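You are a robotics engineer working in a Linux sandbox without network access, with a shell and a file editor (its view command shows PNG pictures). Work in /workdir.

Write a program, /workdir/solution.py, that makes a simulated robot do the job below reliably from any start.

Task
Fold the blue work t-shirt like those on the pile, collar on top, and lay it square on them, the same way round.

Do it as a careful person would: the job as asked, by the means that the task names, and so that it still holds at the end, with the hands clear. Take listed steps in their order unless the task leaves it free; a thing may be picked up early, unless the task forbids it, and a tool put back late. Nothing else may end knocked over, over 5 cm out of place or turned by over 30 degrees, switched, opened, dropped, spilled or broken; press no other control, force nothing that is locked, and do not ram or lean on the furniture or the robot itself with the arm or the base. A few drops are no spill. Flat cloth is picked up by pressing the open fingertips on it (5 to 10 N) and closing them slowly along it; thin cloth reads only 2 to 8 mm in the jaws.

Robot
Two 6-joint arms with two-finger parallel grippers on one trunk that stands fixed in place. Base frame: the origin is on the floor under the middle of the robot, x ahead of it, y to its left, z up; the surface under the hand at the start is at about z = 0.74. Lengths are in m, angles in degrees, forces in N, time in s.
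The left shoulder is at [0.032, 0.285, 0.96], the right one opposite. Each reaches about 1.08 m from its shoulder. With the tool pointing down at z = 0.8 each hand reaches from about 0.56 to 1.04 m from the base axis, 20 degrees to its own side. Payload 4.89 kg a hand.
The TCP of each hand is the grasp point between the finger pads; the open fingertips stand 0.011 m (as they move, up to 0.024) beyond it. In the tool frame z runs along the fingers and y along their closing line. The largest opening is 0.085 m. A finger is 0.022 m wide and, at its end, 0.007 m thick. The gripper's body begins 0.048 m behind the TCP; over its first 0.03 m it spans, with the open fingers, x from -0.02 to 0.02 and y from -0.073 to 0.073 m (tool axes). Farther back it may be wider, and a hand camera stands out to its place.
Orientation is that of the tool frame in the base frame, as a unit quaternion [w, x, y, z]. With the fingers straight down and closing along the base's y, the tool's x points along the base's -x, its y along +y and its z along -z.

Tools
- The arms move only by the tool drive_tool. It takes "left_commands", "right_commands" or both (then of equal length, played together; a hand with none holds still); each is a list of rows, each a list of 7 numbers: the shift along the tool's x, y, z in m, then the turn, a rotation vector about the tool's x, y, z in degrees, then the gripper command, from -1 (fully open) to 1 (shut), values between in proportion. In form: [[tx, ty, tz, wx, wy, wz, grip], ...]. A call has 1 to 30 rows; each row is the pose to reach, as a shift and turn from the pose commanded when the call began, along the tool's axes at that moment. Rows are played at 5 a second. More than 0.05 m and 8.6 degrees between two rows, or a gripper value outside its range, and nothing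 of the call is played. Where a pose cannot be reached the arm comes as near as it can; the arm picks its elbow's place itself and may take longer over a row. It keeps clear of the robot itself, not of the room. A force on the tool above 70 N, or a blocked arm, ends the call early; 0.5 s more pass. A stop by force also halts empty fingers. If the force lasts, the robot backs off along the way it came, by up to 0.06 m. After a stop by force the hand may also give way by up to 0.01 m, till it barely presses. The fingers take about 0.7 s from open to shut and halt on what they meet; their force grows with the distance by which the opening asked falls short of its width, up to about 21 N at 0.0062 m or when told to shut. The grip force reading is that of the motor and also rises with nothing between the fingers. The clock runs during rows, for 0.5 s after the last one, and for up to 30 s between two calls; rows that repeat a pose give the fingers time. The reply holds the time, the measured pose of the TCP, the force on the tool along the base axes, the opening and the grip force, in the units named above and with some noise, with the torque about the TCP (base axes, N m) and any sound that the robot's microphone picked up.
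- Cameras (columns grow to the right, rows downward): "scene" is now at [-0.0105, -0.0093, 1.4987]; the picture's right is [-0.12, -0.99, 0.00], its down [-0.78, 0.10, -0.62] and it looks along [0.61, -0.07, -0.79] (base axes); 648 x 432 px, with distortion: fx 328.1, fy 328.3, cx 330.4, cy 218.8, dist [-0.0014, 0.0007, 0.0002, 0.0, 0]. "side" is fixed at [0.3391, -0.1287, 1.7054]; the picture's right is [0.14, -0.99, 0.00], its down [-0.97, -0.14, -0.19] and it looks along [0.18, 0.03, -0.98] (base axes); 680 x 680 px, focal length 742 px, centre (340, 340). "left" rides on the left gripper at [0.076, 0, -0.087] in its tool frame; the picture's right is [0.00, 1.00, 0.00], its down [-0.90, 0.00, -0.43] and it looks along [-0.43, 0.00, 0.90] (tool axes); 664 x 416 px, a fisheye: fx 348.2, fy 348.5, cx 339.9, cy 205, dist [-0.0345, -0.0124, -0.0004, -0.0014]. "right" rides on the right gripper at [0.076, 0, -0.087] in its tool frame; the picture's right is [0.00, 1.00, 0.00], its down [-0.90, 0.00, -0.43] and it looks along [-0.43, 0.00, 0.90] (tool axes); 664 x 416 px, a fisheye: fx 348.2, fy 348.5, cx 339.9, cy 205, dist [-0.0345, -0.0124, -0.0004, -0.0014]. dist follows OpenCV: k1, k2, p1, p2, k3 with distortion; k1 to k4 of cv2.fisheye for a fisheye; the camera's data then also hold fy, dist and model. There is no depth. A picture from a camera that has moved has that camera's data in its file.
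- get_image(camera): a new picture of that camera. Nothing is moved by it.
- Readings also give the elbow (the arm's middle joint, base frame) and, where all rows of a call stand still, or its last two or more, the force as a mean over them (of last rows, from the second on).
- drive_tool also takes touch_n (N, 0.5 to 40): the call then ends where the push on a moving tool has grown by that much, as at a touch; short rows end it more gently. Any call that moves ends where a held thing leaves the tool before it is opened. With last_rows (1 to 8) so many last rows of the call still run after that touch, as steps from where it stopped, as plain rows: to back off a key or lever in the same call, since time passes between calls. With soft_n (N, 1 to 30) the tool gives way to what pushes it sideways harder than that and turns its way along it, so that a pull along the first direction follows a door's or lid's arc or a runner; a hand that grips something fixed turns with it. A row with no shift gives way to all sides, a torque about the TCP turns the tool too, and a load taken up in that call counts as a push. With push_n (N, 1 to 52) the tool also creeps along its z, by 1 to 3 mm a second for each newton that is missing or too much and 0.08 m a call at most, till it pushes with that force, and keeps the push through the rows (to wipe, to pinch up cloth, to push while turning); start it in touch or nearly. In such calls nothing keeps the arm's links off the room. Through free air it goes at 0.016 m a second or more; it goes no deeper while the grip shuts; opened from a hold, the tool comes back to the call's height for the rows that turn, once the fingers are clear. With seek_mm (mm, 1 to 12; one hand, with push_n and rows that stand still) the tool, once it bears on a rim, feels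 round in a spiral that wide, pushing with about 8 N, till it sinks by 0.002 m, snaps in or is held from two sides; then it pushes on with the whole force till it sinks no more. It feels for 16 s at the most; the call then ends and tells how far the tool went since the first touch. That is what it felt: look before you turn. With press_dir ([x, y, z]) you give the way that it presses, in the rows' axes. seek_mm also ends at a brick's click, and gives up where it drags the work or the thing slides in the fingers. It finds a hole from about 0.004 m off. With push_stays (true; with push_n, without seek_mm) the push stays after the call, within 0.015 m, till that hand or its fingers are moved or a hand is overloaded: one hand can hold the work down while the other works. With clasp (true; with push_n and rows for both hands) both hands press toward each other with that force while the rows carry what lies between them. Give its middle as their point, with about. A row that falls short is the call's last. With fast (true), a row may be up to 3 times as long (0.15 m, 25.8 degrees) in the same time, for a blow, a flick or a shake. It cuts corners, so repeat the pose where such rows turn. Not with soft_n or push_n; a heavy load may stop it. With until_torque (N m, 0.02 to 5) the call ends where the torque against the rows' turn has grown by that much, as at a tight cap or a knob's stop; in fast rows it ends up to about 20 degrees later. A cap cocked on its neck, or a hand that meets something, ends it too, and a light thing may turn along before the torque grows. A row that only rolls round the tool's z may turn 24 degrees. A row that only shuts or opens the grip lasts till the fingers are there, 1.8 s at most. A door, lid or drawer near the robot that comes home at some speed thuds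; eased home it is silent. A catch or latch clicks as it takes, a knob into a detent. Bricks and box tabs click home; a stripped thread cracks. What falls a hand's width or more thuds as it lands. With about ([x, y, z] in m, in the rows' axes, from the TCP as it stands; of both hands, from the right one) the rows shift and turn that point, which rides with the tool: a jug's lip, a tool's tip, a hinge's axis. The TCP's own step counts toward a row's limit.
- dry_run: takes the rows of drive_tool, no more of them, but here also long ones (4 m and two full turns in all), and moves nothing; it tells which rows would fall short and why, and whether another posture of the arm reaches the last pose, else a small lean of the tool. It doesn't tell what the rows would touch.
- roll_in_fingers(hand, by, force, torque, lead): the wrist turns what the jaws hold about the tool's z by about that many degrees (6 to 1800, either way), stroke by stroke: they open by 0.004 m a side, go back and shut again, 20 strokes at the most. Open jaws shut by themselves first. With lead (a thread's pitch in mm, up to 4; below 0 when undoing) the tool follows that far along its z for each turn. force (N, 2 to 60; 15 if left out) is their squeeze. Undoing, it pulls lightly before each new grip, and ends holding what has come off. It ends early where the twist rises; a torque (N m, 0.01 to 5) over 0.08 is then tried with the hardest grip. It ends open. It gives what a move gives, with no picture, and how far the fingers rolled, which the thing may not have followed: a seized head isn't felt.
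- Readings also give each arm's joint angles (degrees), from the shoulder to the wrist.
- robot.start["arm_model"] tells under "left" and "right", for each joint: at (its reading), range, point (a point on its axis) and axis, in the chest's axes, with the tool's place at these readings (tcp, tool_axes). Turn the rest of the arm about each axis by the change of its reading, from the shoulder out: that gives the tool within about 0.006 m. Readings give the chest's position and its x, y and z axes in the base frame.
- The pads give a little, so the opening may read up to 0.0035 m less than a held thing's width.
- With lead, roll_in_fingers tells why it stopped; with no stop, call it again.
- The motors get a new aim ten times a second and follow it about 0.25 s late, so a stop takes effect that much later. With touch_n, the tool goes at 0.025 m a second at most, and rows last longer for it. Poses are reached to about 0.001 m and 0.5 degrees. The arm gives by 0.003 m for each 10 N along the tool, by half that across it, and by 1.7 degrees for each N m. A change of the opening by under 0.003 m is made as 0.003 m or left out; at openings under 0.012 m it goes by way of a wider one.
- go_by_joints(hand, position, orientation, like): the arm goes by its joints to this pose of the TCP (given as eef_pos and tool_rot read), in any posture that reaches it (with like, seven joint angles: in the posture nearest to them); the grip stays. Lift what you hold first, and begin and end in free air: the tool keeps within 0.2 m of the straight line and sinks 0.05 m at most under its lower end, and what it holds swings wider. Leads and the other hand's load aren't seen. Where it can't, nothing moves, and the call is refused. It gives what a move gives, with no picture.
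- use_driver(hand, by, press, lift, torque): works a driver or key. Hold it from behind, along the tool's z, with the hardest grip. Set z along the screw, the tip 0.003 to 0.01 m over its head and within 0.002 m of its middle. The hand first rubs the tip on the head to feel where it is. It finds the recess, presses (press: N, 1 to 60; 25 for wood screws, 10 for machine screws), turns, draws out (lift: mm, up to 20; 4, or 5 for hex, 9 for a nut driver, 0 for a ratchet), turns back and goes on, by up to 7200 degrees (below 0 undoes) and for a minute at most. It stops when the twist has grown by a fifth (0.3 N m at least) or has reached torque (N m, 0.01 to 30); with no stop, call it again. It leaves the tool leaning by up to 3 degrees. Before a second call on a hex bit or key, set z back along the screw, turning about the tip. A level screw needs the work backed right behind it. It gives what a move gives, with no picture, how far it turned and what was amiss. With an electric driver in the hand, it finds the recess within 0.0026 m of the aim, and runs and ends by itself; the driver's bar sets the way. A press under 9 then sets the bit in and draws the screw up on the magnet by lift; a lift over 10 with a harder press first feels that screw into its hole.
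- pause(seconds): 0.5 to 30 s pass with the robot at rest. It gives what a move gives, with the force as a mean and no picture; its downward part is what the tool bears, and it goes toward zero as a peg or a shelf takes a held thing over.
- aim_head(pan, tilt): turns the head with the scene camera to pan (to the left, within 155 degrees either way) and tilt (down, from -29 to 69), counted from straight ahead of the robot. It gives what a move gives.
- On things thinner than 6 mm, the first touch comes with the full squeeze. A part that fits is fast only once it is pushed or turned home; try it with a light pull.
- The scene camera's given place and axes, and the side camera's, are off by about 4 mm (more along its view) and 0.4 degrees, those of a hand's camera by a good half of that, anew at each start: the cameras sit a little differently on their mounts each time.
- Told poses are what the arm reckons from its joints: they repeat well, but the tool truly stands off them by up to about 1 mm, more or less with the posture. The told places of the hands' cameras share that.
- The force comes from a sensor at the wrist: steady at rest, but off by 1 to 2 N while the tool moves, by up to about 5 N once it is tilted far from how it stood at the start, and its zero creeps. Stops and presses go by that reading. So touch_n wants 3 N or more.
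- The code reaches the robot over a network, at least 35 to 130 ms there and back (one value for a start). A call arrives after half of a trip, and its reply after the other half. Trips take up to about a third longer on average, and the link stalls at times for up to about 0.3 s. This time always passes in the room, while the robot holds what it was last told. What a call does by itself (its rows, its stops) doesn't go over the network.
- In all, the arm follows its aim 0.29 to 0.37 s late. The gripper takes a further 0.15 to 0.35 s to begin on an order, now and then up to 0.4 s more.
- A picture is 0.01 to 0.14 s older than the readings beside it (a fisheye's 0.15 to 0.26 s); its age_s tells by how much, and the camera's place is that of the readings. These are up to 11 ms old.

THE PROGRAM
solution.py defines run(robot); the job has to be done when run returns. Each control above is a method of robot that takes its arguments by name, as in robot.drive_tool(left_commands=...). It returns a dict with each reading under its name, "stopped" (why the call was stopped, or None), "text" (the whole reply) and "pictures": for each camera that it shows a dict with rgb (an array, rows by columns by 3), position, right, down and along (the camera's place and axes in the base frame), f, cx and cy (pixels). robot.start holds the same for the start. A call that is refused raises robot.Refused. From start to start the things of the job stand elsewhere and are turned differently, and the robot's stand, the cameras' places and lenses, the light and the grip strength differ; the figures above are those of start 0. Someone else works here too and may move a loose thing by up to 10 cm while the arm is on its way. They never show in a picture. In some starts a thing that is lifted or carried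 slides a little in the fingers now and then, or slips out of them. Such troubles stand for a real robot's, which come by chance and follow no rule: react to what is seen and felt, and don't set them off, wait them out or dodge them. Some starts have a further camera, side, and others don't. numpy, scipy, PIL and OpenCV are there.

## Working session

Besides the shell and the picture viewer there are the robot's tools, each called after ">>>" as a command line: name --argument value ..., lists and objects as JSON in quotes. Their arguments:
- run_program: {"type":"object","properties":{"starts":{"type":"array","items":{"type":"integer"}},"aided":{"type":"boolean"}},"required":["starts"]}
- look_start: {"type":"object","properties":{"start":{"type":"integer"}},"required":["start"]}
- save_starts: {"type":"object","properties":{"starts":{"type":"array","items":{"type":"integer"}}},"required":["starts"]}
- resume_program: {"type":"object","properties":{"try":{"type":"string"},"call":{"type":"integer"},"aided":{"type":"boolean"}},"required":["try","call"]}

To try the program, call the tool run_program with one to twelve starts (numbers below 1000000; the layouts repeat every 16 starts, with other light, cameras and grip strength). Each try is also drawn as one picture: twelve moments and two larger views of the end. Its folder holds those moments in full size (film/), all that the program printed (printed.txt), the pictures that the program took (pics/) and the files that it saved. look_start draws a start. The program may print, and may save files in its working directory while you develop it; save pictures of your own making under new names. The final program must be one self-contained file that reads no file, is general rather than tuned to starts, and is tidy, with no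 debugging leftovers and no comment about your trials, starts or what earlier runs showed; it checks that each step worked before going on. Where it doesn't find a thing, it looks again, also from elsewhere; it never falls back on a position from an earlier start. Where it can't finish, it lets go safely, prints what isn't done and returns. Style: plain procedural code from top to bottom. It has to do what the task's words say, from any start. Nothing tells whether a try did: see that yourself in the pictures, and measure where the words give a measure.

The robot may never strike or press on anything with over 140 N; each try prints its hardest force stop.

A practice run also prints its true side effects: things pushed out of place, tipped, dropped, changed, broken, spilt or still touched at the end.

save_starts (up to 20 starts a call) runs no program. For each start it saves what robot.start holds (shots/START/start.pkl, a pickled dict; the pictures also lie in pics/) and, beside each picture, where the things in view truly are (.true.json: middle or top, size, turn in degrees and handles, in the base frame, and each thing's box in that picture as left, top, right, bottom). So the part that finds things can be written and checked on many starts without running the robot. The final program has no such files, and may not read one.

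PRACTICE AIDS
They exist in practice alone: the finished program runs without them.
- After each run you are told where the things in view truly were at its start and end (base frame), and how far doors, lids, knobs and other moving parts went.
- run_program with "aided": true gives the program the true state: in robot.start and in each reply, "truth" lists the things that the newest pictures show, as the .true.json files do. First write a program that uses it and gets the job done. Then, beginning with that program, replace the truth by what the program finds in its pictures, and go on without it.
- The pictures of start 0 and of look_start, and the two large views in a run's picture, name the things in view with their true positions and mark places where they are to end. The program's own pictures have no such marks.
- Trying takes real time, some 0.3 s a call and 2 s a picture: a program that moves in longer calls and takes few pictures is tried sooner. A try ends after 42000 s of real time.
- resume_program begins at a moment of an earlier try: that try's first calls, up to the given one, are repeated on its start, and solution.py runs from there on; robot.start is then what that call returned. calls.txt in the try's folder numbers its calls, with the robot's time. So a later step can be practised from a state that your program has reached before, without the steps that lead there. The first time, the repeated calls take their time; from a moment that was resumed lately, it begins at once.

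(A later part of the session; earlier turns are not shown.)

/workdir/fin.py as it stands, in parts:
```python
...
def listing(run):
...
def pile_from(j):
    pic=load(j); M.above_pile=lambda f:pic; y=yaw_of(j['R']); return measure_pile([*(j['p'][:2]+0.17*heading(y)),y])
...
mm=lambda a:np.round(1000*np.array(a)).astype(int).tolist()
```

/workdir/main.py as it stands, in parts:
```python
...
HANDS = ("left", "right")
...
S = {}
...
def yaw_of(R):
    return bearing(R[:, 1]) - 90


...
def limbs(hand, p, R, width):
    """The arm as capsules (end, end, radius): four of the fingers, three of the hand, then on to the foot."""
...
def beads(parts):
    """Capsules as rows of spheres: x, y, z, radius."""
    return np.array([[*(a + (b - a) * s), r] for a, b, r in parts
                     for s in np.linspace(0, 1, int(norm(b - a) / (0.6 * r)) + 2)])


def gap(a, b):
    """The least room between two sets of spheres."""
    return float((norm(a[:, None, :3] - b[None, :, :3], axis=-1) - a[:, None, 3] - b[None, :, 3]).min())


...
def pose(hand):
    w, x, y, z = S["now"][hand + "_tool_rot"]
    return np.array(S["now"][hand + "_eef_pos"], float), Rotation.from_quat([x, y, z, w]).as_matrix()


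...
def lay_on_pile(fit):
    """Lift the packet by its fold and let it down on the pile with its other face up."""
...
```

```bash
cd /workdir; cat > f5.py <<'E'
from fin import *
BENCH={0:(.26,.74),1:(.20,.93),2:(.25,.84),3:(.55,.94),4:(.50,.89),5:(.21,.78),6:(.26,1.0),7:(.31,.40),8:(.21,.80),9:(.36,.74),10:(.30,.94),11:(.31,.83),12:(.40,.79),13:(.25,.80),14:(.40,.69),15:(.25,.83)}
def setp(h,p,R,w):
    x,y,z,q=Rotation.from_matrix(R).as_quat(); S['now'].update({h+'_eef_pos':p,h+'_tool_rot':[q,x,y,z],h+'_grip_width':w})
class Stop(Exception): pass
def lifts(run,k):
    L=listing(f'{run}_start{k}')
    for i in [i for i,j in enumerate(L) if j['cam']=='left' and j['p'][2]<0.9 and L[i-1]['cam']=='right' and abs(L[i-1]['p'][2]-1.14)<0.006]:
        P=pile_from(L[i-2]); f,l=BENCH[int(k)%16]; S.update(pile=P,bench={'front':f,'left':l,'back':f+.79},jaw={h:0 for h in HANDS})
        for h,j in zip(HANDS,L[i:i+2]): setp(h,j['p']+[0,0.037,-0.118],j['R'],0.0065)
        yield np.array([0.62,0.48,yaw_of(L[i]['R'])-90])
if __name__=='__main__':
  for k in sys.argv[2:]:
    for n,fit in enumerate(lifts(sys.argv[1],k)):
        def mv(ways,*a):
            for h in HANDS: print(k,n,h[0],mm(pose(h)[0]),*['%4.0f%4.0f |'%tuple(np.degrees(np.arcsin(R[:2,2]))) for p,R in [pose(h)]+ways[h]])
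            A,B=(limbs(h,*ways[h][2],0.007) for h in HANDS)
            print('      ',sorted((round(gap(beads([a]),beads([b])),3),i,j) for i,a in enumerate(A) for j,b in enumerate(B))[:2]); raise Stop
        M.move=mv; M.take_end=lambda *a:True
        try: lay_on_pile(fit)
        except Stop: pass
E
export OMP_NUM_THREADS=1 OPENBLAS_NUM_THREADS=1; python3 f5.py 036 98 96 97 99 104 109 111; grep -h -B2 -A4 '^last grip' runs/03[45]_*/log.txt | grep -E '^t=|--' | sed -E 's/real=[0-9]+//; s/\[[^]]*\] F/F/g' | awk '/^--/{print "";next}{printf "%s ", $0}' | sed -E 's/t=[0-9.]+ n=//g; s/ \| [lr]//g; s/w=0.00//g; s/ +/ /g' | cut -c60-330
```

```text
98 0 l [754, 158, 765]  -10   1 |  -17  11 |  -17  11 |   -8   1 |  -11 -41 |   -5 -34 |   -3 -26 |    4 -26 |    9 -25 |   33 -25 |   44 -26 |
98 0 r [559, 168, 764]   -0  -0 |    9   9 |    9  19 |   10  29 |    6  11 |    3  12 |    0  13 |   -3  12 |   -6  11 |   -8  10 |  -10   8 |
       [(0.024, 10, 5), (0.032, 10, 8)]
98 1 l [715, 169, 766]  -10  -0 |  -18  10 |  -18   0 |   -8  10 |  -13 -23 |   -8 -26 |   -2 -27 |    4 -26 |   10 -25 |   24 -23 |   44 -26 |
98 1 r [520, 171, 761]   -0  -0 |    8   9 |    8   9 |    9  29 |    6  11 |    3  12 |    0  12 |   -3  12 |   -5  11 |   -8  10 |  -10   8 |
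       [(0.03, 10, 8), (0.047, 10, 7)]
98 2 l [726, 182, 764]  -10   0 |  -18  10 |  -18   0 |   -8  10 |  -13 -23 |   -8 -25 |   -2 -26 |    4 -26 |   10 -24 |   24 -23 |   44 -26 |
98 2 r [530, 184, 764]    0   0 |    8  10 |    8  10 |    8  30 |    6  12 |    3  13 |   -0  13 |   -3  13 |   -6  12 |   -8  10 |  -10   8 |
       [(0.026, 10, 8), (0.043, 10, 7)]
98 3 l [720, 181, 766]  -10   0 |  -17  10 |  -18   0 |   -8   0 |  -13 -22 |   -8 -25 |   -2 -26 |    4 -26 |   10 -24 |   24 -23 |   44 -26 |
98 3 r [522, 184, 759]   -0  -1 |    8   9 |    8   9 |    9  29 |    6  11 |    3  12 |    0  12 |   -3  12 |   -5  11 |   -8   9 |  -10   7 |
       [(0.027, 10, 8), (0.045, 10, 7)]
96 0 l [728, 129, 766]  -10   0 |  -18  10 |  -18   0 |   -8   0 |  -13 -23 |   -7 -26 |   -1 -27 |    5 -26 |   11 -24 |   26 -21 |   50 -12 |
96 0 r [531, 135, 765]   -0   0 |    8  10 |    8  10 |    9  20 |    6  12 |    3  13 |   -1  13 |   -4  12 |   -7  11 |   -9   9 |  -11   7 |
       [(0.035, 10, 8), (0.04, 10, 5)]
97 0 l [684, 179, 765]  -10  -0 |  -18  10 |  -18  10 |   -8  10 |  -17  -5 |  -15  -9 |  -19  -6 |  -17 -11 |  -13 -15 |   -9 -18 |   -4 -20 |
97 0 r [485, 181, 762]    0  -0 |    8   9 |    8   9 |    9  29 |    5  11 |    2  12 |   -1  13 |   -4  12 |   -7  10 |  -10   8 |  -12   5 |
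       [(0.03, 10, 8), (0.048, 10, 7)]
97 1 l [707, 161, 766]  -10   0 |  -17  10 |  -18   1 |   -7  10 |  -15 -14 |  -15  -9 |  -12 -13 |  -17 -11 |  -13 -15 |   -8 -18 |   -3 -20 |
97 1 r [510, 169, 764]    0  -0 |    9   9 |    9   9 |    9  29 |    6  11 |    2  13 |   -1  13 |   -5  12 |   -8  10 |  -10   8 |  -12   5 |
       [(0.028, 10, 8), (0.046, 10, 7)]
99 0 l [826, 173, 765]  -10   0 |  -18  10 |  -18  -9 |    2 -20 |    3 -50 |    5 -52 |   13 -41 |   15 -30 |   23 -24 |   38 -17 |   52  -5 |
99 0 r [626, 177, 761]   -0  -0 |    8  10 |    8  19 |    9  39 |   -1  40 |  -15  46 |    6  19 |   21  -3 |   21   3 |   30   9 |   26  16 |
       [(0.061, 10, 5), (0.082, 11, 5)]
104 0 l [721, 175, 766]  -10   0 |  -18  10 |  -18   0 |   -8  10 |  -15 -13 |  -16  -8 |  -13 -12 |  -18  -9 |  -15 -14 |  -11 -17 |   -7 -19 |
104 0 r [523, 174, 761]    0  -0 |    8   9 |    8   9 |    8  29 |    6  11 |    3  12 |   -0  13 |   -3  12 |   -6  11 |   -9   9 |  -11   7 |
       [(0.028, 10, 8), (0.045, 10, 7)]
104 1 l [711, 188, 765]  -10   1 |  -18  10 |  -18   1 |   -8   0 |  -15 -13 |  -16  -8 |  -13 -12 |  -18  -9 |  -15 -14 |  -11 -17 |   -7 -19 |
104 1 r [516, 192, 760]   -0  -1 |    8   9 |    8   9 |    9  29 |    6  11 |    3  12 |   -0  12 |   -3  12 |   -6  10 |   -9   9 |  -10   6 |
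       [(0.024, 10, 8), (0.042, 10, 7)]
109 0 l [714, 181, 766]  -10   0 |  -17  10 |  -18   1 |   -7  10 |  -13 -23 |   -7 -26 |   -0 -27 |    6 -26 |   13 -23 |   28 -19 |   50 -18 |
109 0 r [515, 189, 761]   -0  -0 |    8   9 |    8   9 |   10  39 |    5  11 |    2  12 |   -1  12 |   -4  12 |   -7  10 |   -9   8 |   -1   8 |
       [(0.035, 10, 8), (0.053, 10, 7)]
109 1 l [717, 186, 766]  -10   0 |  -18  10 |  -18   0 |   -8   0 |  -13 -23 |   -7 -26 |   -0 -27 |    7 -26 |   13 -23 |   28 -19 |   50 -18 |
109 1 r [522, 190, 763]   -0  -0 |    8  10 |    8  10 |    8  29 |    5  11 |    2  12 |   -1  12 |   -4  12 |   -7  10 |  -10   8 |   -2   7 |
       [(0.027, 10, 8), (0.044, 10, 7)]
111 0 l [719, 171, 765]  -10   0 |  -18  10 |  -18   1 |   -8   0 |  -13 -23 |   -7 -26 |   -7 -19 |   -2 -21 |    4 -20 |   18 -19 |   41 -10 |
111 0 r [524, 179, 764]   -0  -0 |    8  10 |    8  10 |    9  29 |    6  11 |    2  12 |   -1  13 |   -4  12 |   -7  11 |  -10   8 |   -2   8 |
       [(0.029, 10, 8), (0.047, 10, 7)]
111 1 l [700, 176, 766]  -10   0 |  -18  10 |  -18  10 |   -8  10 |  -15 -14 |  -11 -17 |   -6 -19 |   -1 -20 |    4 -20 |   18 -19 |   42 -10 |
111 1 r [503, 178, 762]    0  -0 |    8  10 |    8  10 |    8  30 |    5  12 |    2  13 |   -1  13 |   -4  12 |   -7  11 |  -10   9 |   -2   8 |
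       [(0.03, 10, 8), (0.047, 10, 7)]
111 2 l [709, 164, 765]  -10   0 |  -18  10 |  -18  10 |   -8  10 |  -13 -23 |  -11 -17 |   -6 -19 |   -1 -20 |    4 -20 |   18 -19 |   42 -10 |
111 2 r [509, 172, 765]    0   0 |    8  10 |    8  10 |    9  30 |    5  12 |    2  13 |   -1  13 |   -4  12 |   -7  11 |  -10   8 |   -2   8 |
       [(0.028, 10, 8), (0.046, 10, 7)]
.1, -2.0] 64 F[0.4, 0.6, -0.4] 76 
0.7, -0.6] 68 F[-0.6, 2.1, -1.0] 72 
 -0.8] 64 F[0.2, 2.0, 0.0] 8 
0.5, -2.5] 61 F[0.2, -0.6, -2.2] 64 
.7, 0.4] 61 F[-2.2, -0.2, -0.3] 72 
.6, 0.8] 67 F[-0.5, 1.4, -0.5] 76 
1, 0.7] 68 F[1.0, 0.6, -0.5] 64 
, -0.8] 8 F[0.6, -0.8, -0.1] 71 
2.4, -1.2] 68 F[0.3, 1.1, -0.9] 72 
.5, -2.4] 72 F[-0.3, 1.3, -0.8] 64 
-2.2, -1.4] 64 F[-0.5, 0.8, -0.8] 73 
.3, -1.0] 66 F[-0.9, 0.8, 0.1] 7 11 F[0.0, -0.1, -1.0] 66 F[-0.6, 1.7, -0.5] 66 
F[-0.7, -4.1, 13.8] 73 F[-1.0, -3.2, 24.7] w=0.0151 30 F[0.7, -4.7, 0.4] 65 F[0.4, 0.4, -0.3] 65 18 F[3.3, -2.9, 2.0] 6 F[0.0, 2.0, -0.2] 6 23 F[0.7, -2.9, 0.5] 6 F[0.1, -0.6, 1.8] 6 
F[-0.9, -1.1, 15.0] 75 F[-1.7, -2.8, 15.0] w=0.0216 30 F[0.4, -4.7, -0.4] 73 F[-0.2, 0.6, -0.5] 65 19 F[3.6, -2.6, 1.9] 68 F[0.7, 2.2, -0.1] 65 23 F[0.9, -2.8, 0.0] 68 F[0.1, -1.0, 0.8] 65 
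F[-0.4, -6.0, 22.8] 7 F[2.1, -4.8, 25.9] 7 30 F[-0.2, -0.4, -0.8] 63 F[0.2, 0.3, -0.1] 63 20 F[-1.7, -4.6, -1.2] 59 F[0.0, 0.7, 0.5] 59 23 F[1.2, -0.1, 1.9] 59 F[0.8, 1.6, 1.5] 59 
 F[1.4, -3.6, 22.8] 81 F[-1.1, -6.7, 26.8] w=0.0115 30 F[-1.0, -0.4, -1.0] 67 F[-0.4, 1.5, 0.3] 63 20 F[-0.5, -4.5, -1.1] 67 F[0.1, 1.1, 0.9] 59 23 F[1.2, 0.8, 1.7] 67 F[0.9, 1.4, 2.0] 56 
F[-0.6, -5.4, 24.6] 76 F[0.4, -4.8, 21.4] w=0.0248 30 F[-1.4, -0.5, 0.3] 65 F[-0.1, 1.5, -0.2] 76 16 F[0.6, -0.9, -0.1] 6 F[-0.4, 0.8, -0.4] 76 23 F[0.7, -0.3, 2.0] 53 F[1.9, 0.6, 0.7] 76 
F[-1.9, -5.7, 22.9] 79 F[1.7, -8.0, 31.4] 76 30 F[-0.2, -0.9, 0.6] 67 F[-1.1, 1.9, -1.3] 67 16 F[0.7, -2.3, 0.6] 67 F[-1.3, 2.0, -1.0] 65 23 F[0.9, -1.6, 3.7] 67 F[0.5, 2.2, 1.2] 67 
 F[-2.1, -4.9, 24.9] 87 F[0.3, -4.4, 15.2] w=0.0267 30 F[0.0, 0.4, -1.5] 81 F[-0.8, 0.0, 0.0] 69 12 F[0.0, -0.5, -1.3] 81 F[-0.7, 0.3, -0.2] 69 23 F[1.3, -0.2, 0.7] 75 F[1.2, 0.1, 2.1] 72 
 F[-0.7, -6.5, 24.8] 89 F[-0.5, -6.4, 26.4] 85 30 F[-1.1, 0.4, -1.0] 63 F[-0.7, 0.6, -1.6] 7 17 F[-0.5, 2.5, -1.3] 59 F[-0.9, 0.1, -1.7] 67 23 F[1.4, 0.5, 1.5] 52 F[0.0, 1.0, -0.6] 7 
 F[-1.4, -5.0, 23.3] 76 F[1.7, -5.0, 24.0] 76 30 F[0.0, 1.3, -1.3] 68 F[0.5, 0.4, -0.8] 68 11 F[0.4, 0.5, -1.1] 65 F[0.1, 0.2, -1.2] 68 23 F[1.4, -0.1, 1.2] 68 F[1.0, 0.4, -0.3] 68 
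F[-0.5, -1.8, 17.0] 68 F[-0.3, -6.0, 20.8] w=0.023 30 F[0.3, 1.0, -1.2] 65 F[1.0, 0.0, -0.9] 76 12 F[0.5, 0.6, -1.5] 61 F[0.7, -0.1, -0.9] 76 23 F[1.2, 0.2, 0.7] 65 F[1.8, -0.1, 0.6] 76 
 F[-1.6, -2.8, 24.9] 96 F[0.2, -3.7, 13.7] w=0.0284 30 F[-2.0, -0.3, -0.7] 73 F[-0.3, 0.5, -0.8] 73 13 F[-1.9, 0.4, -0.3] 69 F[-0.2, 1.1, -0.2] 73 23 F[0.8, -0.7, 2.1] 73 F[0.8, 1.3, 0.8] 73 
 F[-1.5, -6.9, 25.5] 76 F[1.2, -3.6, 27.4] 92 30 F[-2.1, -0.2, -0.4] 53 F[0.2, 0.4, -0.9] 83 13 F[-2.2, 0.2, -0.1] 53 F[-0.3, 0.7, -1.3] 83 23 F[0.9, -1.2, 1.5] 53 F[0.5, 1.3, 0.5] 83 
 F[-0.8, -6.1, 23.6] 79 F[1.5, -5.0, 18.4] w=0.0205 30 F[0.4, 1.0, -0.5] 73 F[-0.5, 1.6, -0.8] 44 18 F[1.3, -1.6, 4.5] 73 F[-0.6, 1.4, -1.2] 44 23 F[2.2, 0.7, 1.0] 68 F[1.1, 1.7, 1.2] 44 
 F[-0.8, -6.7, 26.0] 79 F[0.9, -4.7, 26.8] 73 30 F[0.2, 0.9, -0.8] 64 F[0.0, 0.9, -1.5] 59 10 F[1.8, -2.1, 3.3] 64 F[-0.9, 2.3, -1.7] 59 23 F[1.4, 1.0, 1.4] 68 F[0.5, 1.5, 0.6] 59 
 F[0.4, -4.5, 25.2] 84 F[0.2, -4.5, 26.2] 72 30 F[-2.1, -1.2, 0.6] 68 F[1.0, 2.2, -0.4] 68 15 F[-1.5, -3.3, -1.2] 68 F[-2.1, 3.3, -2.2] 68 23 F[1.1, 0.5, 1.8] 68 F[1.2, 1.6, 1.4] 68 
 F[-0.3, -7.9, 28.3] 79 F[1.1, -5.1, 18.6] w=0.031 30 F[-0.4, -1.3, -0.5] 68 F[1.0, 1.5, -0.4] 76 16 F[-1.2, -1.5, -1.1] 65 F[-0.2, 1.0, -0.2] 76 23 F[1.4, -0.7, 1.4] 65 F[1.5, 0.8, 3.1] 76 
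 F[-1.0, -6.7, 25.9] 72 F[2.3, -4.8, 19.5] w=0.0227 30 F[-0.4, -0.5, -0.6] 65 F[0.7, 0.8, -0.3] 43 16 F[-1.6, -0.8, -1.1] 65 F[0.1, 0.8, -0.2] 43 23 F[1.3, -0.5, 2.6] 61 F[1.1, 1.0, 0.7] 43 
 F[0.7, -3.9, 24.2] 8 F[1.5, -3.0, 18.2] w=0.0231 30 F[0.3, 0.8, 0.4] 63 F[0.0, 0.6, -0.3] 84 15 F[-0.9, -0.9, 2.6] 59 F[0.4, 1.4, 0.5] 8 23 F[2.7, 0.7, 3.4] 59 F[0.6, 1.4, 0.3] 84 
 F[-0.5, -6.5, 22.9] 8 F[0.7, -5.3, 22.3] w=0.0185 30 F[0.5, 0.3, 0.7] 73 F[0.1, 0.4, -0.2] 66 15 F[-0.6, -0.7, 2.3] 66 F[-0.4, 1.1, 1.0] 66 23 F[2.2, 0.3, 2.2] 66 F[0.2, 1.0, 1.4] 66 
```

```bash
cd /workdir; cmp solution.py old/final036.py && echo same; cmp main.py old/main036.py && echo same_src; wc -l solution.py; ls; ls runs 2>/dev/null | tail -20
```

```text
same
same_src
1544 solution.py
allmock.sh
build.py
cal.py
cam.py
centre.py
crop.py
dev
e50.py
ed.py
ends.py
f1.py
f2.py
f3.py
f4.py
f5.py
fin.py
final.py
geo.py
geo2.py
geo3.py
geo4.py
geo5.py
holds.py
laid.py
laid2.py
laid3.py
main.py
mk.py
mock.py
mont.py
old
outl.py
pics
piles.py
reach.py
real.py
runs
seq.py
shots
sides.py
sim
solution.py
st.py
start0
story.py
t1.py
t10.py
t11.py
t12.py
t13.py
t14.py
t15.py
t16.py
t17.py
t18.py
t19.py
t2.py
t20.py
t21.py
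t22.py
t23.py
t24.py
t25.py
t26.py
t27.py
t28.py
t29.py
t3.py
t30.py
t31.py
t32.py
t33.py
t34.py
t35.py
t36.py
t37.py
t38.py
t39.py
t4.py
t40.py
t41.py
t42.py
t43.py
t44.py
t45.py
t46.py
t47.py
t48.py
t49.py
t5.py
t6.py
t7.py
t8.py
t9.py
tops.py
track.py
tug.py
tv.py
v
zoom.py
035_start86
035_start87
035_start88
035_start89
035_start91
035_start92
035_start93
035_start94
036_start100
036_start102
036_start103
036_start104
036_start106
036_start108
036_start109
036_start111
036_start96
036_start97
036_start98
036_start99
```

```bash
cd /workdir; sed -n 1,520p solution.py
```

```text
"""Fold the loose t-shirt and lay it on the pile.

The hands pass the shirt from hold to hold till it lies flat with its print down, fold in its sides, fold the hem
up to the shoulders and let the packet down on the pile with the collar on top. A pile that only one hand can
reach is pushed nearer for that and put back afterwards. A result that is not neat is taken up and done again.
"""
from itertools import islice, product

import cv2
import numpy as np
from numpy.linalg import norm
from scipy import ndimage
from scipy.spatial.transform import Rotation

HANDS = ("left", "right")
OTHER = {"left": "right", "right": "left"}
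OUT = {"left": 1.0, "right": -1.0}
UP = np.array([0.0, 0.0, 1.0])
TIME_LIMIT = 1700

# The robot: the arms' links and feet, the head, and how far up the fingers cloth is held.
UPPER, FORE, OFFSET, WRIST, TOOL = 0.425, 0.392, 0.127, 0.1, 0.242
FOOT = {"left": np.array([0.06, 0.42, 0.96]), "right": np.array([0.06, -0.42, 0.96])}
HEAD = np.array([-0.03, 0.0, 1.48])
BITE = 0.011
LEFT_HAND_LEAST_Y = -0.25

# The bench, and the cells into which pictures of it are drawn.
TABLE = 0.74
CELL = 0.003
GRID = np.stack(np.meshgrid(np.arange(0.1, 1.6, CELL), np.arange(-1.4, 1.3, CELL), indexing="ij"), -1)

# Half of the flat shirt's outline from the middle of the neck to the middle of the hem: across, down from the top.
PATTERN = np.array([(0, 0.018), (0.025, 0.016), (0.05, 0.01), (0.072, 0), (0.21, 0.064), (0.372, 0.155), (0.3, 0.277),
                    (0.24, 0.262), (0.238, 0.675), (0, 0.675)])
HALF_BODY, LENGTH = PATTERN[-2]
SLEEVE_TIP = PATTERN[5]
COLLAR_DEPTH = 0.105

# A folded shirt, and by how much a neat one may differ from it.
FOLDED_WIDTH, FOLDED_LENGTH = 0.286, 0.372
PILE_TOP = TABLE + 0.04
NEAT = 0.025

# The sides are folded in somewhat farther than on the pile, since they widen again while the shirt hangs.
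# They widen most at the shoulders, which the left hand folds.
STRIP = 0.264
STRIP_AT = {"left": STRIP - 0.014, "right": STRIP + 0.006}
SIDE_FOLD = STRIP / 2 + 0.002
HEM_BELOW_TOP = 0.03
FOLD_GRIP = STRIP / 2 - 0.036

# The search radius of a target that may as well be an edge as a corner.
ANY_TIP = 0.1

# The robot, its latest readings and what has been found out so far.
S = {}


class Trouble(Exception):
    """A step did not work."""


# ---------------------------------------------------------------- geometry

def unit(v):
    v = np.asarray(v, float)
    return v / (norm(v) + 1e-12)


def heading(deg):
    return np.array([np.cos(np.radians(deg)), np.sin(np.radians(deg))])


def bearing(v):
    return float(np.degrees(np.arctan2(v[1], v[0])))


def wrap(deg, period=360.0):
    return (deg + period / 2) % period - period / 2


def leftward(v):
    return np.array([-v[1], v[0]])


def at(xy, z):
    return np.array([xy[0], xy[1], z])


def level(xy, z):
    return np.concatenate([xy, np.full(xy.shape[:-1] + (1,), z)], -1)


def turned(axis, deg):
    return Rotation.from_rotvec(unit(axis) * np.radians(deg)).as_matrix()


def placed(points, fit):
    """Points (across, along) on the bench for a fit: x and y of their origin and the bearing of along.

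    A shirt's fit runs from the middle of its top to the hem, the pile's from its middle to the collar."""
    points, along = np.asarray(points, float), heading(fit[2])
    return np.asarray(fit[:2]) + points[..., :1] * leftward(along) + points[..., 1:] * along


def placed_row(first, last, fit, count=12):
    return placed(np.linspace(first, last, count), fit)


def along_line(corners, spacing):
    """Evenly spaced points on a chain of straight lines."""
    lengths = np.concatenate([[0], np.cumsum(norm(np.diff(corners, axis=0), axis=1))])
    s = np.linspace(0, lengths[-1], int(lengths[-1] / spacing) + 1)
    return np.stack([np.interp(s, lengths, corners[:, k]) for k in (0, 1)], -1)


def crossing(first, second):
    """Where two lines (point, direction) meet."""
    return first[0] + first[1] * np.linalg.solve(np.column_stack([first[1], -second[1]]), second[0] - first[0])[0]


def farthest(points, way, depth=0.012):
    """The tip of a patch of points in a direction."""
    along = points @ way
    return points[(along > along.max() - depth) & (norm(points - points[along.argmax()], axis=1) < 0.04)].mean(0)


def box_of(points):
    """Middle, long axis, length and width of the smallest rectangle round some points."""
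    middle, size, angle = cv2.minAreaRect(np.asarray(points, np.float32))
    return np.array(middle, float), heading(angle + (90 if size[0] < size[1] else 0)), max(size), min(size)


# ---------------------------------------------------------------- the arms

def down(yaw=0.0, tilt=0.0):
    """Tool pointing down, jaws closing across the heading yaw, fingers tilted toward that heading."""
    return turned(UP, yaw) @ turned([0, -1, 0], tilt) @ np.diag([-1.0, 1.0, -1.0])


def yaw_of(R):
    return bearing(R[:, 1]) - 90


def fingertip(width):
    """How far the fingertips stand beyond the TCP at this opening."""
    return np.sqrt(0.0572 ** 2 - (width / 2 - 0.0049) ** 2) - 0.0326


def posture(hand, p, R):
    """Joint places of an arm for a tool pose; span is the distance from shoulder to wrist."""
    wrist = np.asarray(p) - TOOL * R[:, 2]
    d = wrist - FOOT[hand]
    pan = np.arctan2(d[1], d[0]) + OUT[hand] * np.arcsin(OFFSET / max(np.hypot(d[0], d[1]), OFFSET))
    ahead = np.array([np.cos(pan), np.sin(pan), 0.0])
    across = np.cross(UP, ahead)
    link = unit(np.cross(R[:, 2], across))
    cuff = wrist - WRIST * link
    r, h = (cuff - FOOT[hand]) @ ahead, cuff[2] - FOOT[hand][2]
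    span = np.hypot(r, h)
    rise = np.arctan2(h, r) + np.arccos(np.clip((UPPER ** 2 + span ** 2 - FORE ** 2) / (2 * UPPER * span), -1, 1))
    roll = np.degrees(np.arctan2(-R[:, 0] @ np.cross(link, R[:, 2]), -R[:, 0] @ link))
    return {"span": span, "roll": roll, "wrist": wrist, "cuff": cuff, "inward": -OUT[hand] * across,
            "elbow": FOOT[hand] + UPPER * (np.cos(rise) * ahead + np.sin(rise) * UP)}


def limbs(hand, p, R, width):
    """The arm as capsules (end, end, radius): four of the fingers, three of the hand, then on to the foot."""
    a = posture(hand, p, R)
    side, foot, elbow, cuff = a["inward"], FOOT[hand], a["elbow"], a["cuff"]
    half, z = width / 2, R[:, 2]
    parts = []
    for y in (R[:, 1], -R[:, 1]):
        parts += [(p + y * (half + 0.004) + z * (fingertip(width) - 0.006), p + y * (half + 0.008) - z * 0.02, 0.015),
                  (p + y * (half + 0.015) - z * 0.03, p + y * (half / 2 + 0.03) - z * 0.08, 0.024)]
    return parts + [(p - z * 0.07, p - z * 0.1, 0.035), (p - z * 0.095, p - z * 0.095 + R[:, 0] * 0.08, 0.026),
                    (a["wrist"] - z * 0.02, p - z * 0.09, 0.052), (cuff, a["wrist"], 0.06),
                    (cuff - side * OFFSET, cuff + side * 0.02, 0.058), (elbow, cuff - side * OFFSET, 0.058),
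                    (elbow + side * 0.16, elbow, 0.075), (foot + side * 0.138, elbow + side * 0.131, 0.066),
                    (foot, foot + side * 0.17, 0.075), (foot - UP * 0.15, foot, 0.08)]


def beads(parts):
    """Capsules as rows of spheres: x, y, z, radius."""
    return np.array([[*(a + (b - a) * s), r] for a, b, r in parts
                     for s in np.linspace(0, 1, int(norm(b - a) / (0.6 * r)) + 2)])


def gap(a, b):
    """The least room between two sets of spheres."""
    return float((norm(a[:, None, :3] - b[None, :, :3], axis=-1) - a[:, None, 3] - b[None, :, 3]).min())


def reaches(hand, p, R, floor=TABLE):
    """Whether an arm can take a pose with its hand above the floor and its links clear of pile, walls and trunk."""
    a = posture(hand, p, R)
    if not (0.175 <= a["span"] <= 0.803 and abs(a["roll"]) < 168):
        return False
    back, right = S["bench"].get("back", np.inf), S["bench"].get("right", -np.inf)
    for k, (*ends, radius) in enumerate(limbs(hand, p, R, 0.045)[4:10]):
        lowest = floor + 0.006 if k < 3 else PILE_TOP + 0.02
        if any(min(z - lowest, back - 0.02 - x, y - right, np.hypot(x, y) - 0.08) < radius for x, y, z in ends):
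            return False
    return True


def leaned(hand, p, R, limit=90):
    """R leaned away from the arm's foot just as far as it takes to reach p; None where p is out of reach."""
    axis = np.cross(at(np.asarray(p) - FOOT[hand], 0), UP)
    for angle in sorted(range(-30, limit + 1, 2), key=abs):
        if reaches(hand, p, turned(axis, angle) @ R):
            return turned(axis, angle) @ R
    return None


def spot(hand, p, yaw=0.0):
    """A pose at p with the tool as upright as the arm's reach allows, drawn in where p is too far."""
    p = np.asarray(p, float)
    for _ in range(60):
        R = leaned(hand, p, down(yaw))
        if R is not None:
            return p, R
        p = p + 0.01 * unit(FOOT[hand] + [0.45, 0, 0] - p)
    raise Trouble("a place is out of reach")


def park(hand):
    """A pose beside the work from which the arm hides little of the bench."""
    return (*spot(hand, [0.42, 0.62 if hand == "left" else -0.4, 1.05]), 0.045)


def best_pair(options, width, before):
    """Of each hand's options (cost, place, turn) the cheapest two that keep the arms apart, or None.

    They also have to keep apart at the poses that the function before gives for them."""
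    arms = {}
    pairs = product(*([(h, k) for k in range(len(options[h]))] for h in HANDS))
    for pair in sorted(pairs, key=lambda keys: sum(options[h][k][0] for h, k in keys)):
        for h, k in pair:
            if (h, k) not in arms:
                _, p, R = options[h][k]
                arms[h, k] = [beads(limbs(h, *one, width)) for one in ((p, R), before(h, p, R))]
        if all(gap(a, b) > 0.02 for a, b in zip(arms[pair[0]], arms[pair[1]])):
            return {h: options[h][k][1:] for h, k in pair}
    return None


# ---------------------------------------------------------------- readings

def take(reply):
    """Keep the readings of a reply."""
    if "left_eef_pos" in reply:
        S["now"] = reply
    return reply


def time_left():
    return TIME_LIMIT - S["now"]["time_s"]


def pose(hand):
    w, x, y, z = S["now"][hand + "_tool_rot"]
    return np.array(S["now"][hand + "_eef_pos"], float), Rotation.from_quat([x, y, z, w]).as_matrix()


def fingertips(hand):
    p, R = pose(hand)
    return p + R[:, 2] * fingertip(0.0)


def held_point(hand):
    """Where the fingertips would be if the tool stood upright about the cloth between the pads."""
    return fingertips(hand) - BITE * (pose(hand)[1][:, 2] + UP)


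def in_hand():
    """Where the hands hold the cloth over the bench, and how the tools are turned."""
    return {h: held_point(h)[:2] for h in HANDS}, {h: pose(h)[1] for h in HANDS}


def opening(hand):
    return S["now"][hand + "_grip_width"]


def holds(hand):
    return S["jaw"][hand] == 0 and opening(hand) > 0.0012


def both_hold():
    return all(holds(h) for h in HANDS)


def tension():
    """The force with which the cloth draws the hands toward each other."""
    return (S["now"]["right_wrist_force"][1] - S["now"]["left_wrist_force"][1]) / 2


# ---------------------------------------------------------------- motion

def commands(hand, path):
    """Rows (place, turn, opening) as the robot takes them: from the tool's present pose."""
    p0, R0 = pose(hand)
    found, last = [], np.zeros(3)
    for p, R, width in path:
        spin = Rotation.from_matrix(R0.T @ R).as_rotvec(degrees=True)
        last = spin - 360 * unit(spin) if norm(spin - last) > 180 else spin
        found.append([float(v) for v in (*R0.T @ (p - p0), *last, np.clip(1 - 2 * width / 0.085, -1, 1))])
    return found


def play(paths, **options):
    """Play rows (place, turn, opening) for one or both hands; returns why it stopped, if it did."""
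    for first in range(0, len(next(iter(paths.values()))), 30):
        parts = {h: path[first:first + 30] for h, path in paths.items()}
        reply = take(S["robot"].drive_tool(**{h + "_commands": commands(h, parts[h]) for h in parts}, **options))
        S["jaw"].update({h: part[-1][2] for h, part in parts.items()})
        if reply["stopped"]:
            return reply["stopped"]
        if any(norm(pose(h)[0] - part[-1][0]) > 0.015 for h, part in parts.items()):
            return "fell short"
    return None


def spin_between(hand, p0, R0, p, R):
    """The turn from one pose to another, the long way round where the short one passes the wrist's stop."""
    spin = Rotation.from_matrix(R0.T @ R).as_rotvec()
    first, middle, last = (posture(hand, p0 + (p - p0) * s, R0 @ Rotation.from_rotvec(spin * s).as_matrix())["roll"]
                           for s in (0, 0.5, 1))
    return spin - 2 * np.pi * unit(spin) if abs(middle - (first + last) / 2) > 130 else spin


def rows(ways, step):
    """Rows from the present poses through waypoints (place, turn[, opening]), the hands in step."""
    last = {h: pose(h) for h in ways}
    width = dict(S["jaw"])
    paths = {h: [] for h in ways}
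    for k in range(len(next(iter(ways.values())))):
        legs, count = {}, 1
        for h, way in ways.items():
            (p0, R0), (p, R) = last[h], way[k][:2]
            width[h] = way[k][2] if len(way[k]) > 2 else width[h]
            spin = spin_between(h, p0, R0, p, R)
            count = max(count, int(np.ceil(max(norm(p - p0) / step, np.degrees(norm(spin)) / max(7.8, 170 * step)))))
            legs[h], last[h] = (p0, R0, p, spin), (p, R)
        for h, (p0, R0, p, spin) in legs.items():
            paths[h] += [(p0 + (p - p0) * s, R0 @ Rotation.from_rotvec(spin * s).as_matrix(), width[h])
                         for s in np.arange(1, count + 1) / count]
    return paths


def move(ways, step=0.045, rest=0, **options):
    """Go through waypoints in rows of this length and wait there for some rows; returns why it stopped, if it did."""
    paths = {h: path + path[-1:] * rest for h, path in rows(ways, step).items()}
    why = play(paths, **options, **({"fast": True} if step > 0.046 else {}))
    if why and (why == "fell short" or "left the tool" in why):
        why = play(rows({h: way[-1:] for h, way in ways.items()}, min(step, 0.045)), **options)
    return why


def room_along(ways):
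    """The least room between the arms on the way through waypoints for both hands."""
    paths = rows(ways, 0.05)
    return min(gap(beads(limbs("left", *a)), beads(limbs("right", *b))) for a, b in zip(paths["left"], paths["right"]))


def risen(hand, height):
    """The pose of a hand that is drawn back along its fingers till it is so high above the bench."""
    p, R = pose(hand)
    high = p + R[:, 2] * max(TABLE + height - p[2], 0) / min(R[2, 2], -0.5)
    turn = leaned(hand, high, R)
    return high, R if turn is None else turn


def travel(goals, clear=0.12, rest=1):
    """Raise open hands clear of the cloth and take them to their goals (place, turn, opening), the arms apart."""
    options = {}
    for h in HANDS:
        firsts = risen(h, clear), risen(h, clear - 0.04)
        if h in goals:
            options[h] = [[first, via, goals[h]] for first in firsts for via in (goals[h], first, park(h))]
        else:
            options[h] = [[pose(h)] * 3] + [[first, park(h), park(h)] for first in firsts if not holds(h)]
    best, most = None, -np.inf
    for ks in sorted(product(*(range(len(options[h])) for h in HANDS)), key=sum):
        ways = {h: options[h][k][:3 if any(ks) else 2] for h, k in zip(HANDS, ks)}
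        room = room_along(ways)
        if room > most + 0.002:
            best, most = {h: ways[h] for h, k in zip(HANDS, ks) if k or h in goals}, room
        if most > 0.015:
            break
    if most < min(0.002, room_along({h: [pose(h)] for h in HANDS}) - 0.002):
        raise Trouble("the arms are in each other's way")
    return move(best, step=0.08, rest=rest)


def set_jaws(hands, width):
    play({h: [(*pose(h), width)] for h in hands})


def let_go(hands):
    if any(S["jaw"][h] < 0.02 for h in hands):
        set_jaws(hands, 0.045)


def withdraw(hands):
    """Open, rise clear of the cloth and go aside."""
    let_go(hands)
    travel({h: park(h) for h in hands}, 0.16, 0)


def carrying(tips, turns, toward, wish=0, floor=TABLE, banks=60, last=None):
    """Poses that bring both shut hands' held points to these places, coming from the last ones, or None.

    The tools keep these turns but for a lean toward a direction, as near the wish as reach and room allow.
    A lean to the side twists the cloth in the jaws; it comes last, and goes no farther than banks."""
    def halfway(h, p, R):
        return ((p + last[h][0]) / 2, Rotation.from_matrix([R, last[h][1]]).mean().as_matrix()) if last else (p, R)

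    def gets_there(h, p, R):
        if R[2, 2] > -0.3 or not reaches(h, p, R, floor):
            return False
        way = [posture(h, *one) for one in (last[h] if last else (p, R), halfway(h, p, R), (p, R))]
        return way[1]["span"] < 0.81 and np.ptp([a["roll"] for a in way]) < 150

    toward, options = at(toward, 0), {}
    for h in HANDS:
        if norm(tips[h] - FOOT[h]) > 1.14:
            return None
        leans = []
        for lean, bank in product(range(-60, 71, 10), range(-banks, banks + 1, 10)):
            R = turned(np.cross(UP, toward), lean) @ turned(toward, bank) @ turns[h]
            change = np.degrees(np.arccos(min(R[:, 2] @ last[h][1][:, 2], 1))) if last else 0
            p = tips[h] + BITE * UP - R[:, 2] * (fingertip(0.0) - BITE)
            leans.append((abs(lean - wish) + bank ** 2 / 2 + change / 2, p, R))
        options[h] = list(islice((o for o in sorted(leans, key=lambda o: o[0]) if gets_there(h, *o[1:])), 40))
    return best_pair(options, 0.03, halfway)


def route(start, stations):
    """Both hands' poses from the start's through stations that are given as for carrying; None if there is no way."""
    poses = [start]
    for station in stations:
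        poses.append(carrying(*station, last=poses[-1]))
        if poses[-1] is None:
            return None
    return {h: [both[h] for both in poses[1:]] for h in HANDS}


def carry(stations, step=0.045, rest=0):
    """Take both hands through these stations; they have to get there and still hold the cloth."""
    ways = route({h: pose(h) for h in HANDS}, stations)
    if ways is None:
        raise Trouble("a place is out of reach")
    if move(ways, step, rest) or not both_hold():
        raise Trouble("the cloth was lost on the way")


# ---------------------------------------------------------------- pictures

def project(pic, points):
    """The columns and rows at which a picture shows points of the room, and whether it does."""
    d = (points - np.asarray(pic["position"])).astype(np.float32)
    x, y, z = (d @ np.asarray(pic[k], np.float32) for k in ("right", "down", "along"))
    k = pic.get("dist")
    if pic.get("model") == "fisheye":
        r = np.hypot(x, y) + 1e-9
        t = np.arctan2(r, z)
        s = t * np.polyval([k[3], k[2], k[1], k[0], 1], t * t) / r
        u, v, ok = x * s, y * s, t < 0.98
    else:
        u, v = x / np.maximum(z, 0.02), y / np.maximum(z, 0.02)
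        r2 = u * u + v * v
        ok = (z > 0.02) & (r2 < 4)
        if k is not None:
            s = np.polyval([k[4], k[1], k[0], 1], r2)
            u, v = (u * s + 2 * k[2] * u * v + k[3] * (r2 + 2 * u * u),
                    v * s + k[2] * (r2 + 2 * v * v) + 2 * k[3] * u * v)
    u, v = u * pic["f"] + pic["cx"], v * pic.get("fy", pic["f"]) + pic["cy"]
    height, width = pic["rgb"].shape[:2]
    return u, v, ok & (u >= 1) & (v >= 1) & (u <= width - 2) & (v <= height - 2)


def rays(pic, u, v):
    """The directions in which pixels look."""
    x, y = (u - pic["cx"]) / pic["f"], (v - pic["cy"]) / pic.get("fy", pic["f"])
    z = np.ones_like(x)
    if pic.get("model") == "fisheye":
        k, t = pic["dist"], np.linspace(0, 1.4, 200)
        r = np.hypot(x, y) + 1e-9
        t = np.interp(r, t * np.polyval([k[3], k[2], k[1], k[0], 1], t * t), t)
        x, y, z = x / r * np.sin(t), y / r * np.sin(t), np.cos(t)
    d = np.stack([x, y, z], -1) @ np.array([pic["right"], pic["down"], pic["along"]])
    return d / norm(d, axis=-1, keepdims=True)


def behind_arms(pic, camera):
    """The pixels that show the robot's own arms."""
    height, width = pic["rgb"].shape[:2]
    d = rays(pic, *np.meshgrid(np.arange(1.5, width, 4), np.arange(1.5, height, 4))).astype(np.float32)
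    hit = np.zeros(d.shape[:2], bool)
    for hand in HANDS:
        parts = limbs(hand, *pose(hand), opening(hand))
        for bead in beads(parts[:5] if hand == camera else parts):
            c = (bead[:3] - pic["position"]).astype(np.float32)
            hit |= d @ c > np.sqrt(max(c @ c - bead[3] ** 2, 0))
    return cv2.resize(hit.astype(np.uint8), (width, height), interpolation=cv2.INTER_NEAREST)


def picture(camera, reply=None):
    """A picture with its blue cloth and the arms marked, and its tones: lightness, green over red, blue over green."""
    reply = reply or take(S["robot"].get_image(camera=camera))
    pic = dict(reply["pictures"][camera])
    tone = np.log(cv2.GaussianBlur(pic["rgb"].astype(np.float32), (0, 0), 0.9) + 4)
    blue, green = tone[..., 2] - tone[..., 1], tone[..., 1] - tone[..., 0]
    cloth = ((blue - 0.6 * green > 0.08) & (blue > 0.11)).astype(np.uint8)
    cloth = cv2.morphologyEx(cloth, cv2.MORPH_OPEN, np.ones((3, 3), np.uint8))
    pic["cloth"] = ndimage.binary_fill_holes(cloth).astype(np.uint8)
    pic["arms"] = behind_arms(pic, camera)
    pic["tone"] = np.stack([tone[..., 1], green, blue], -1)
```

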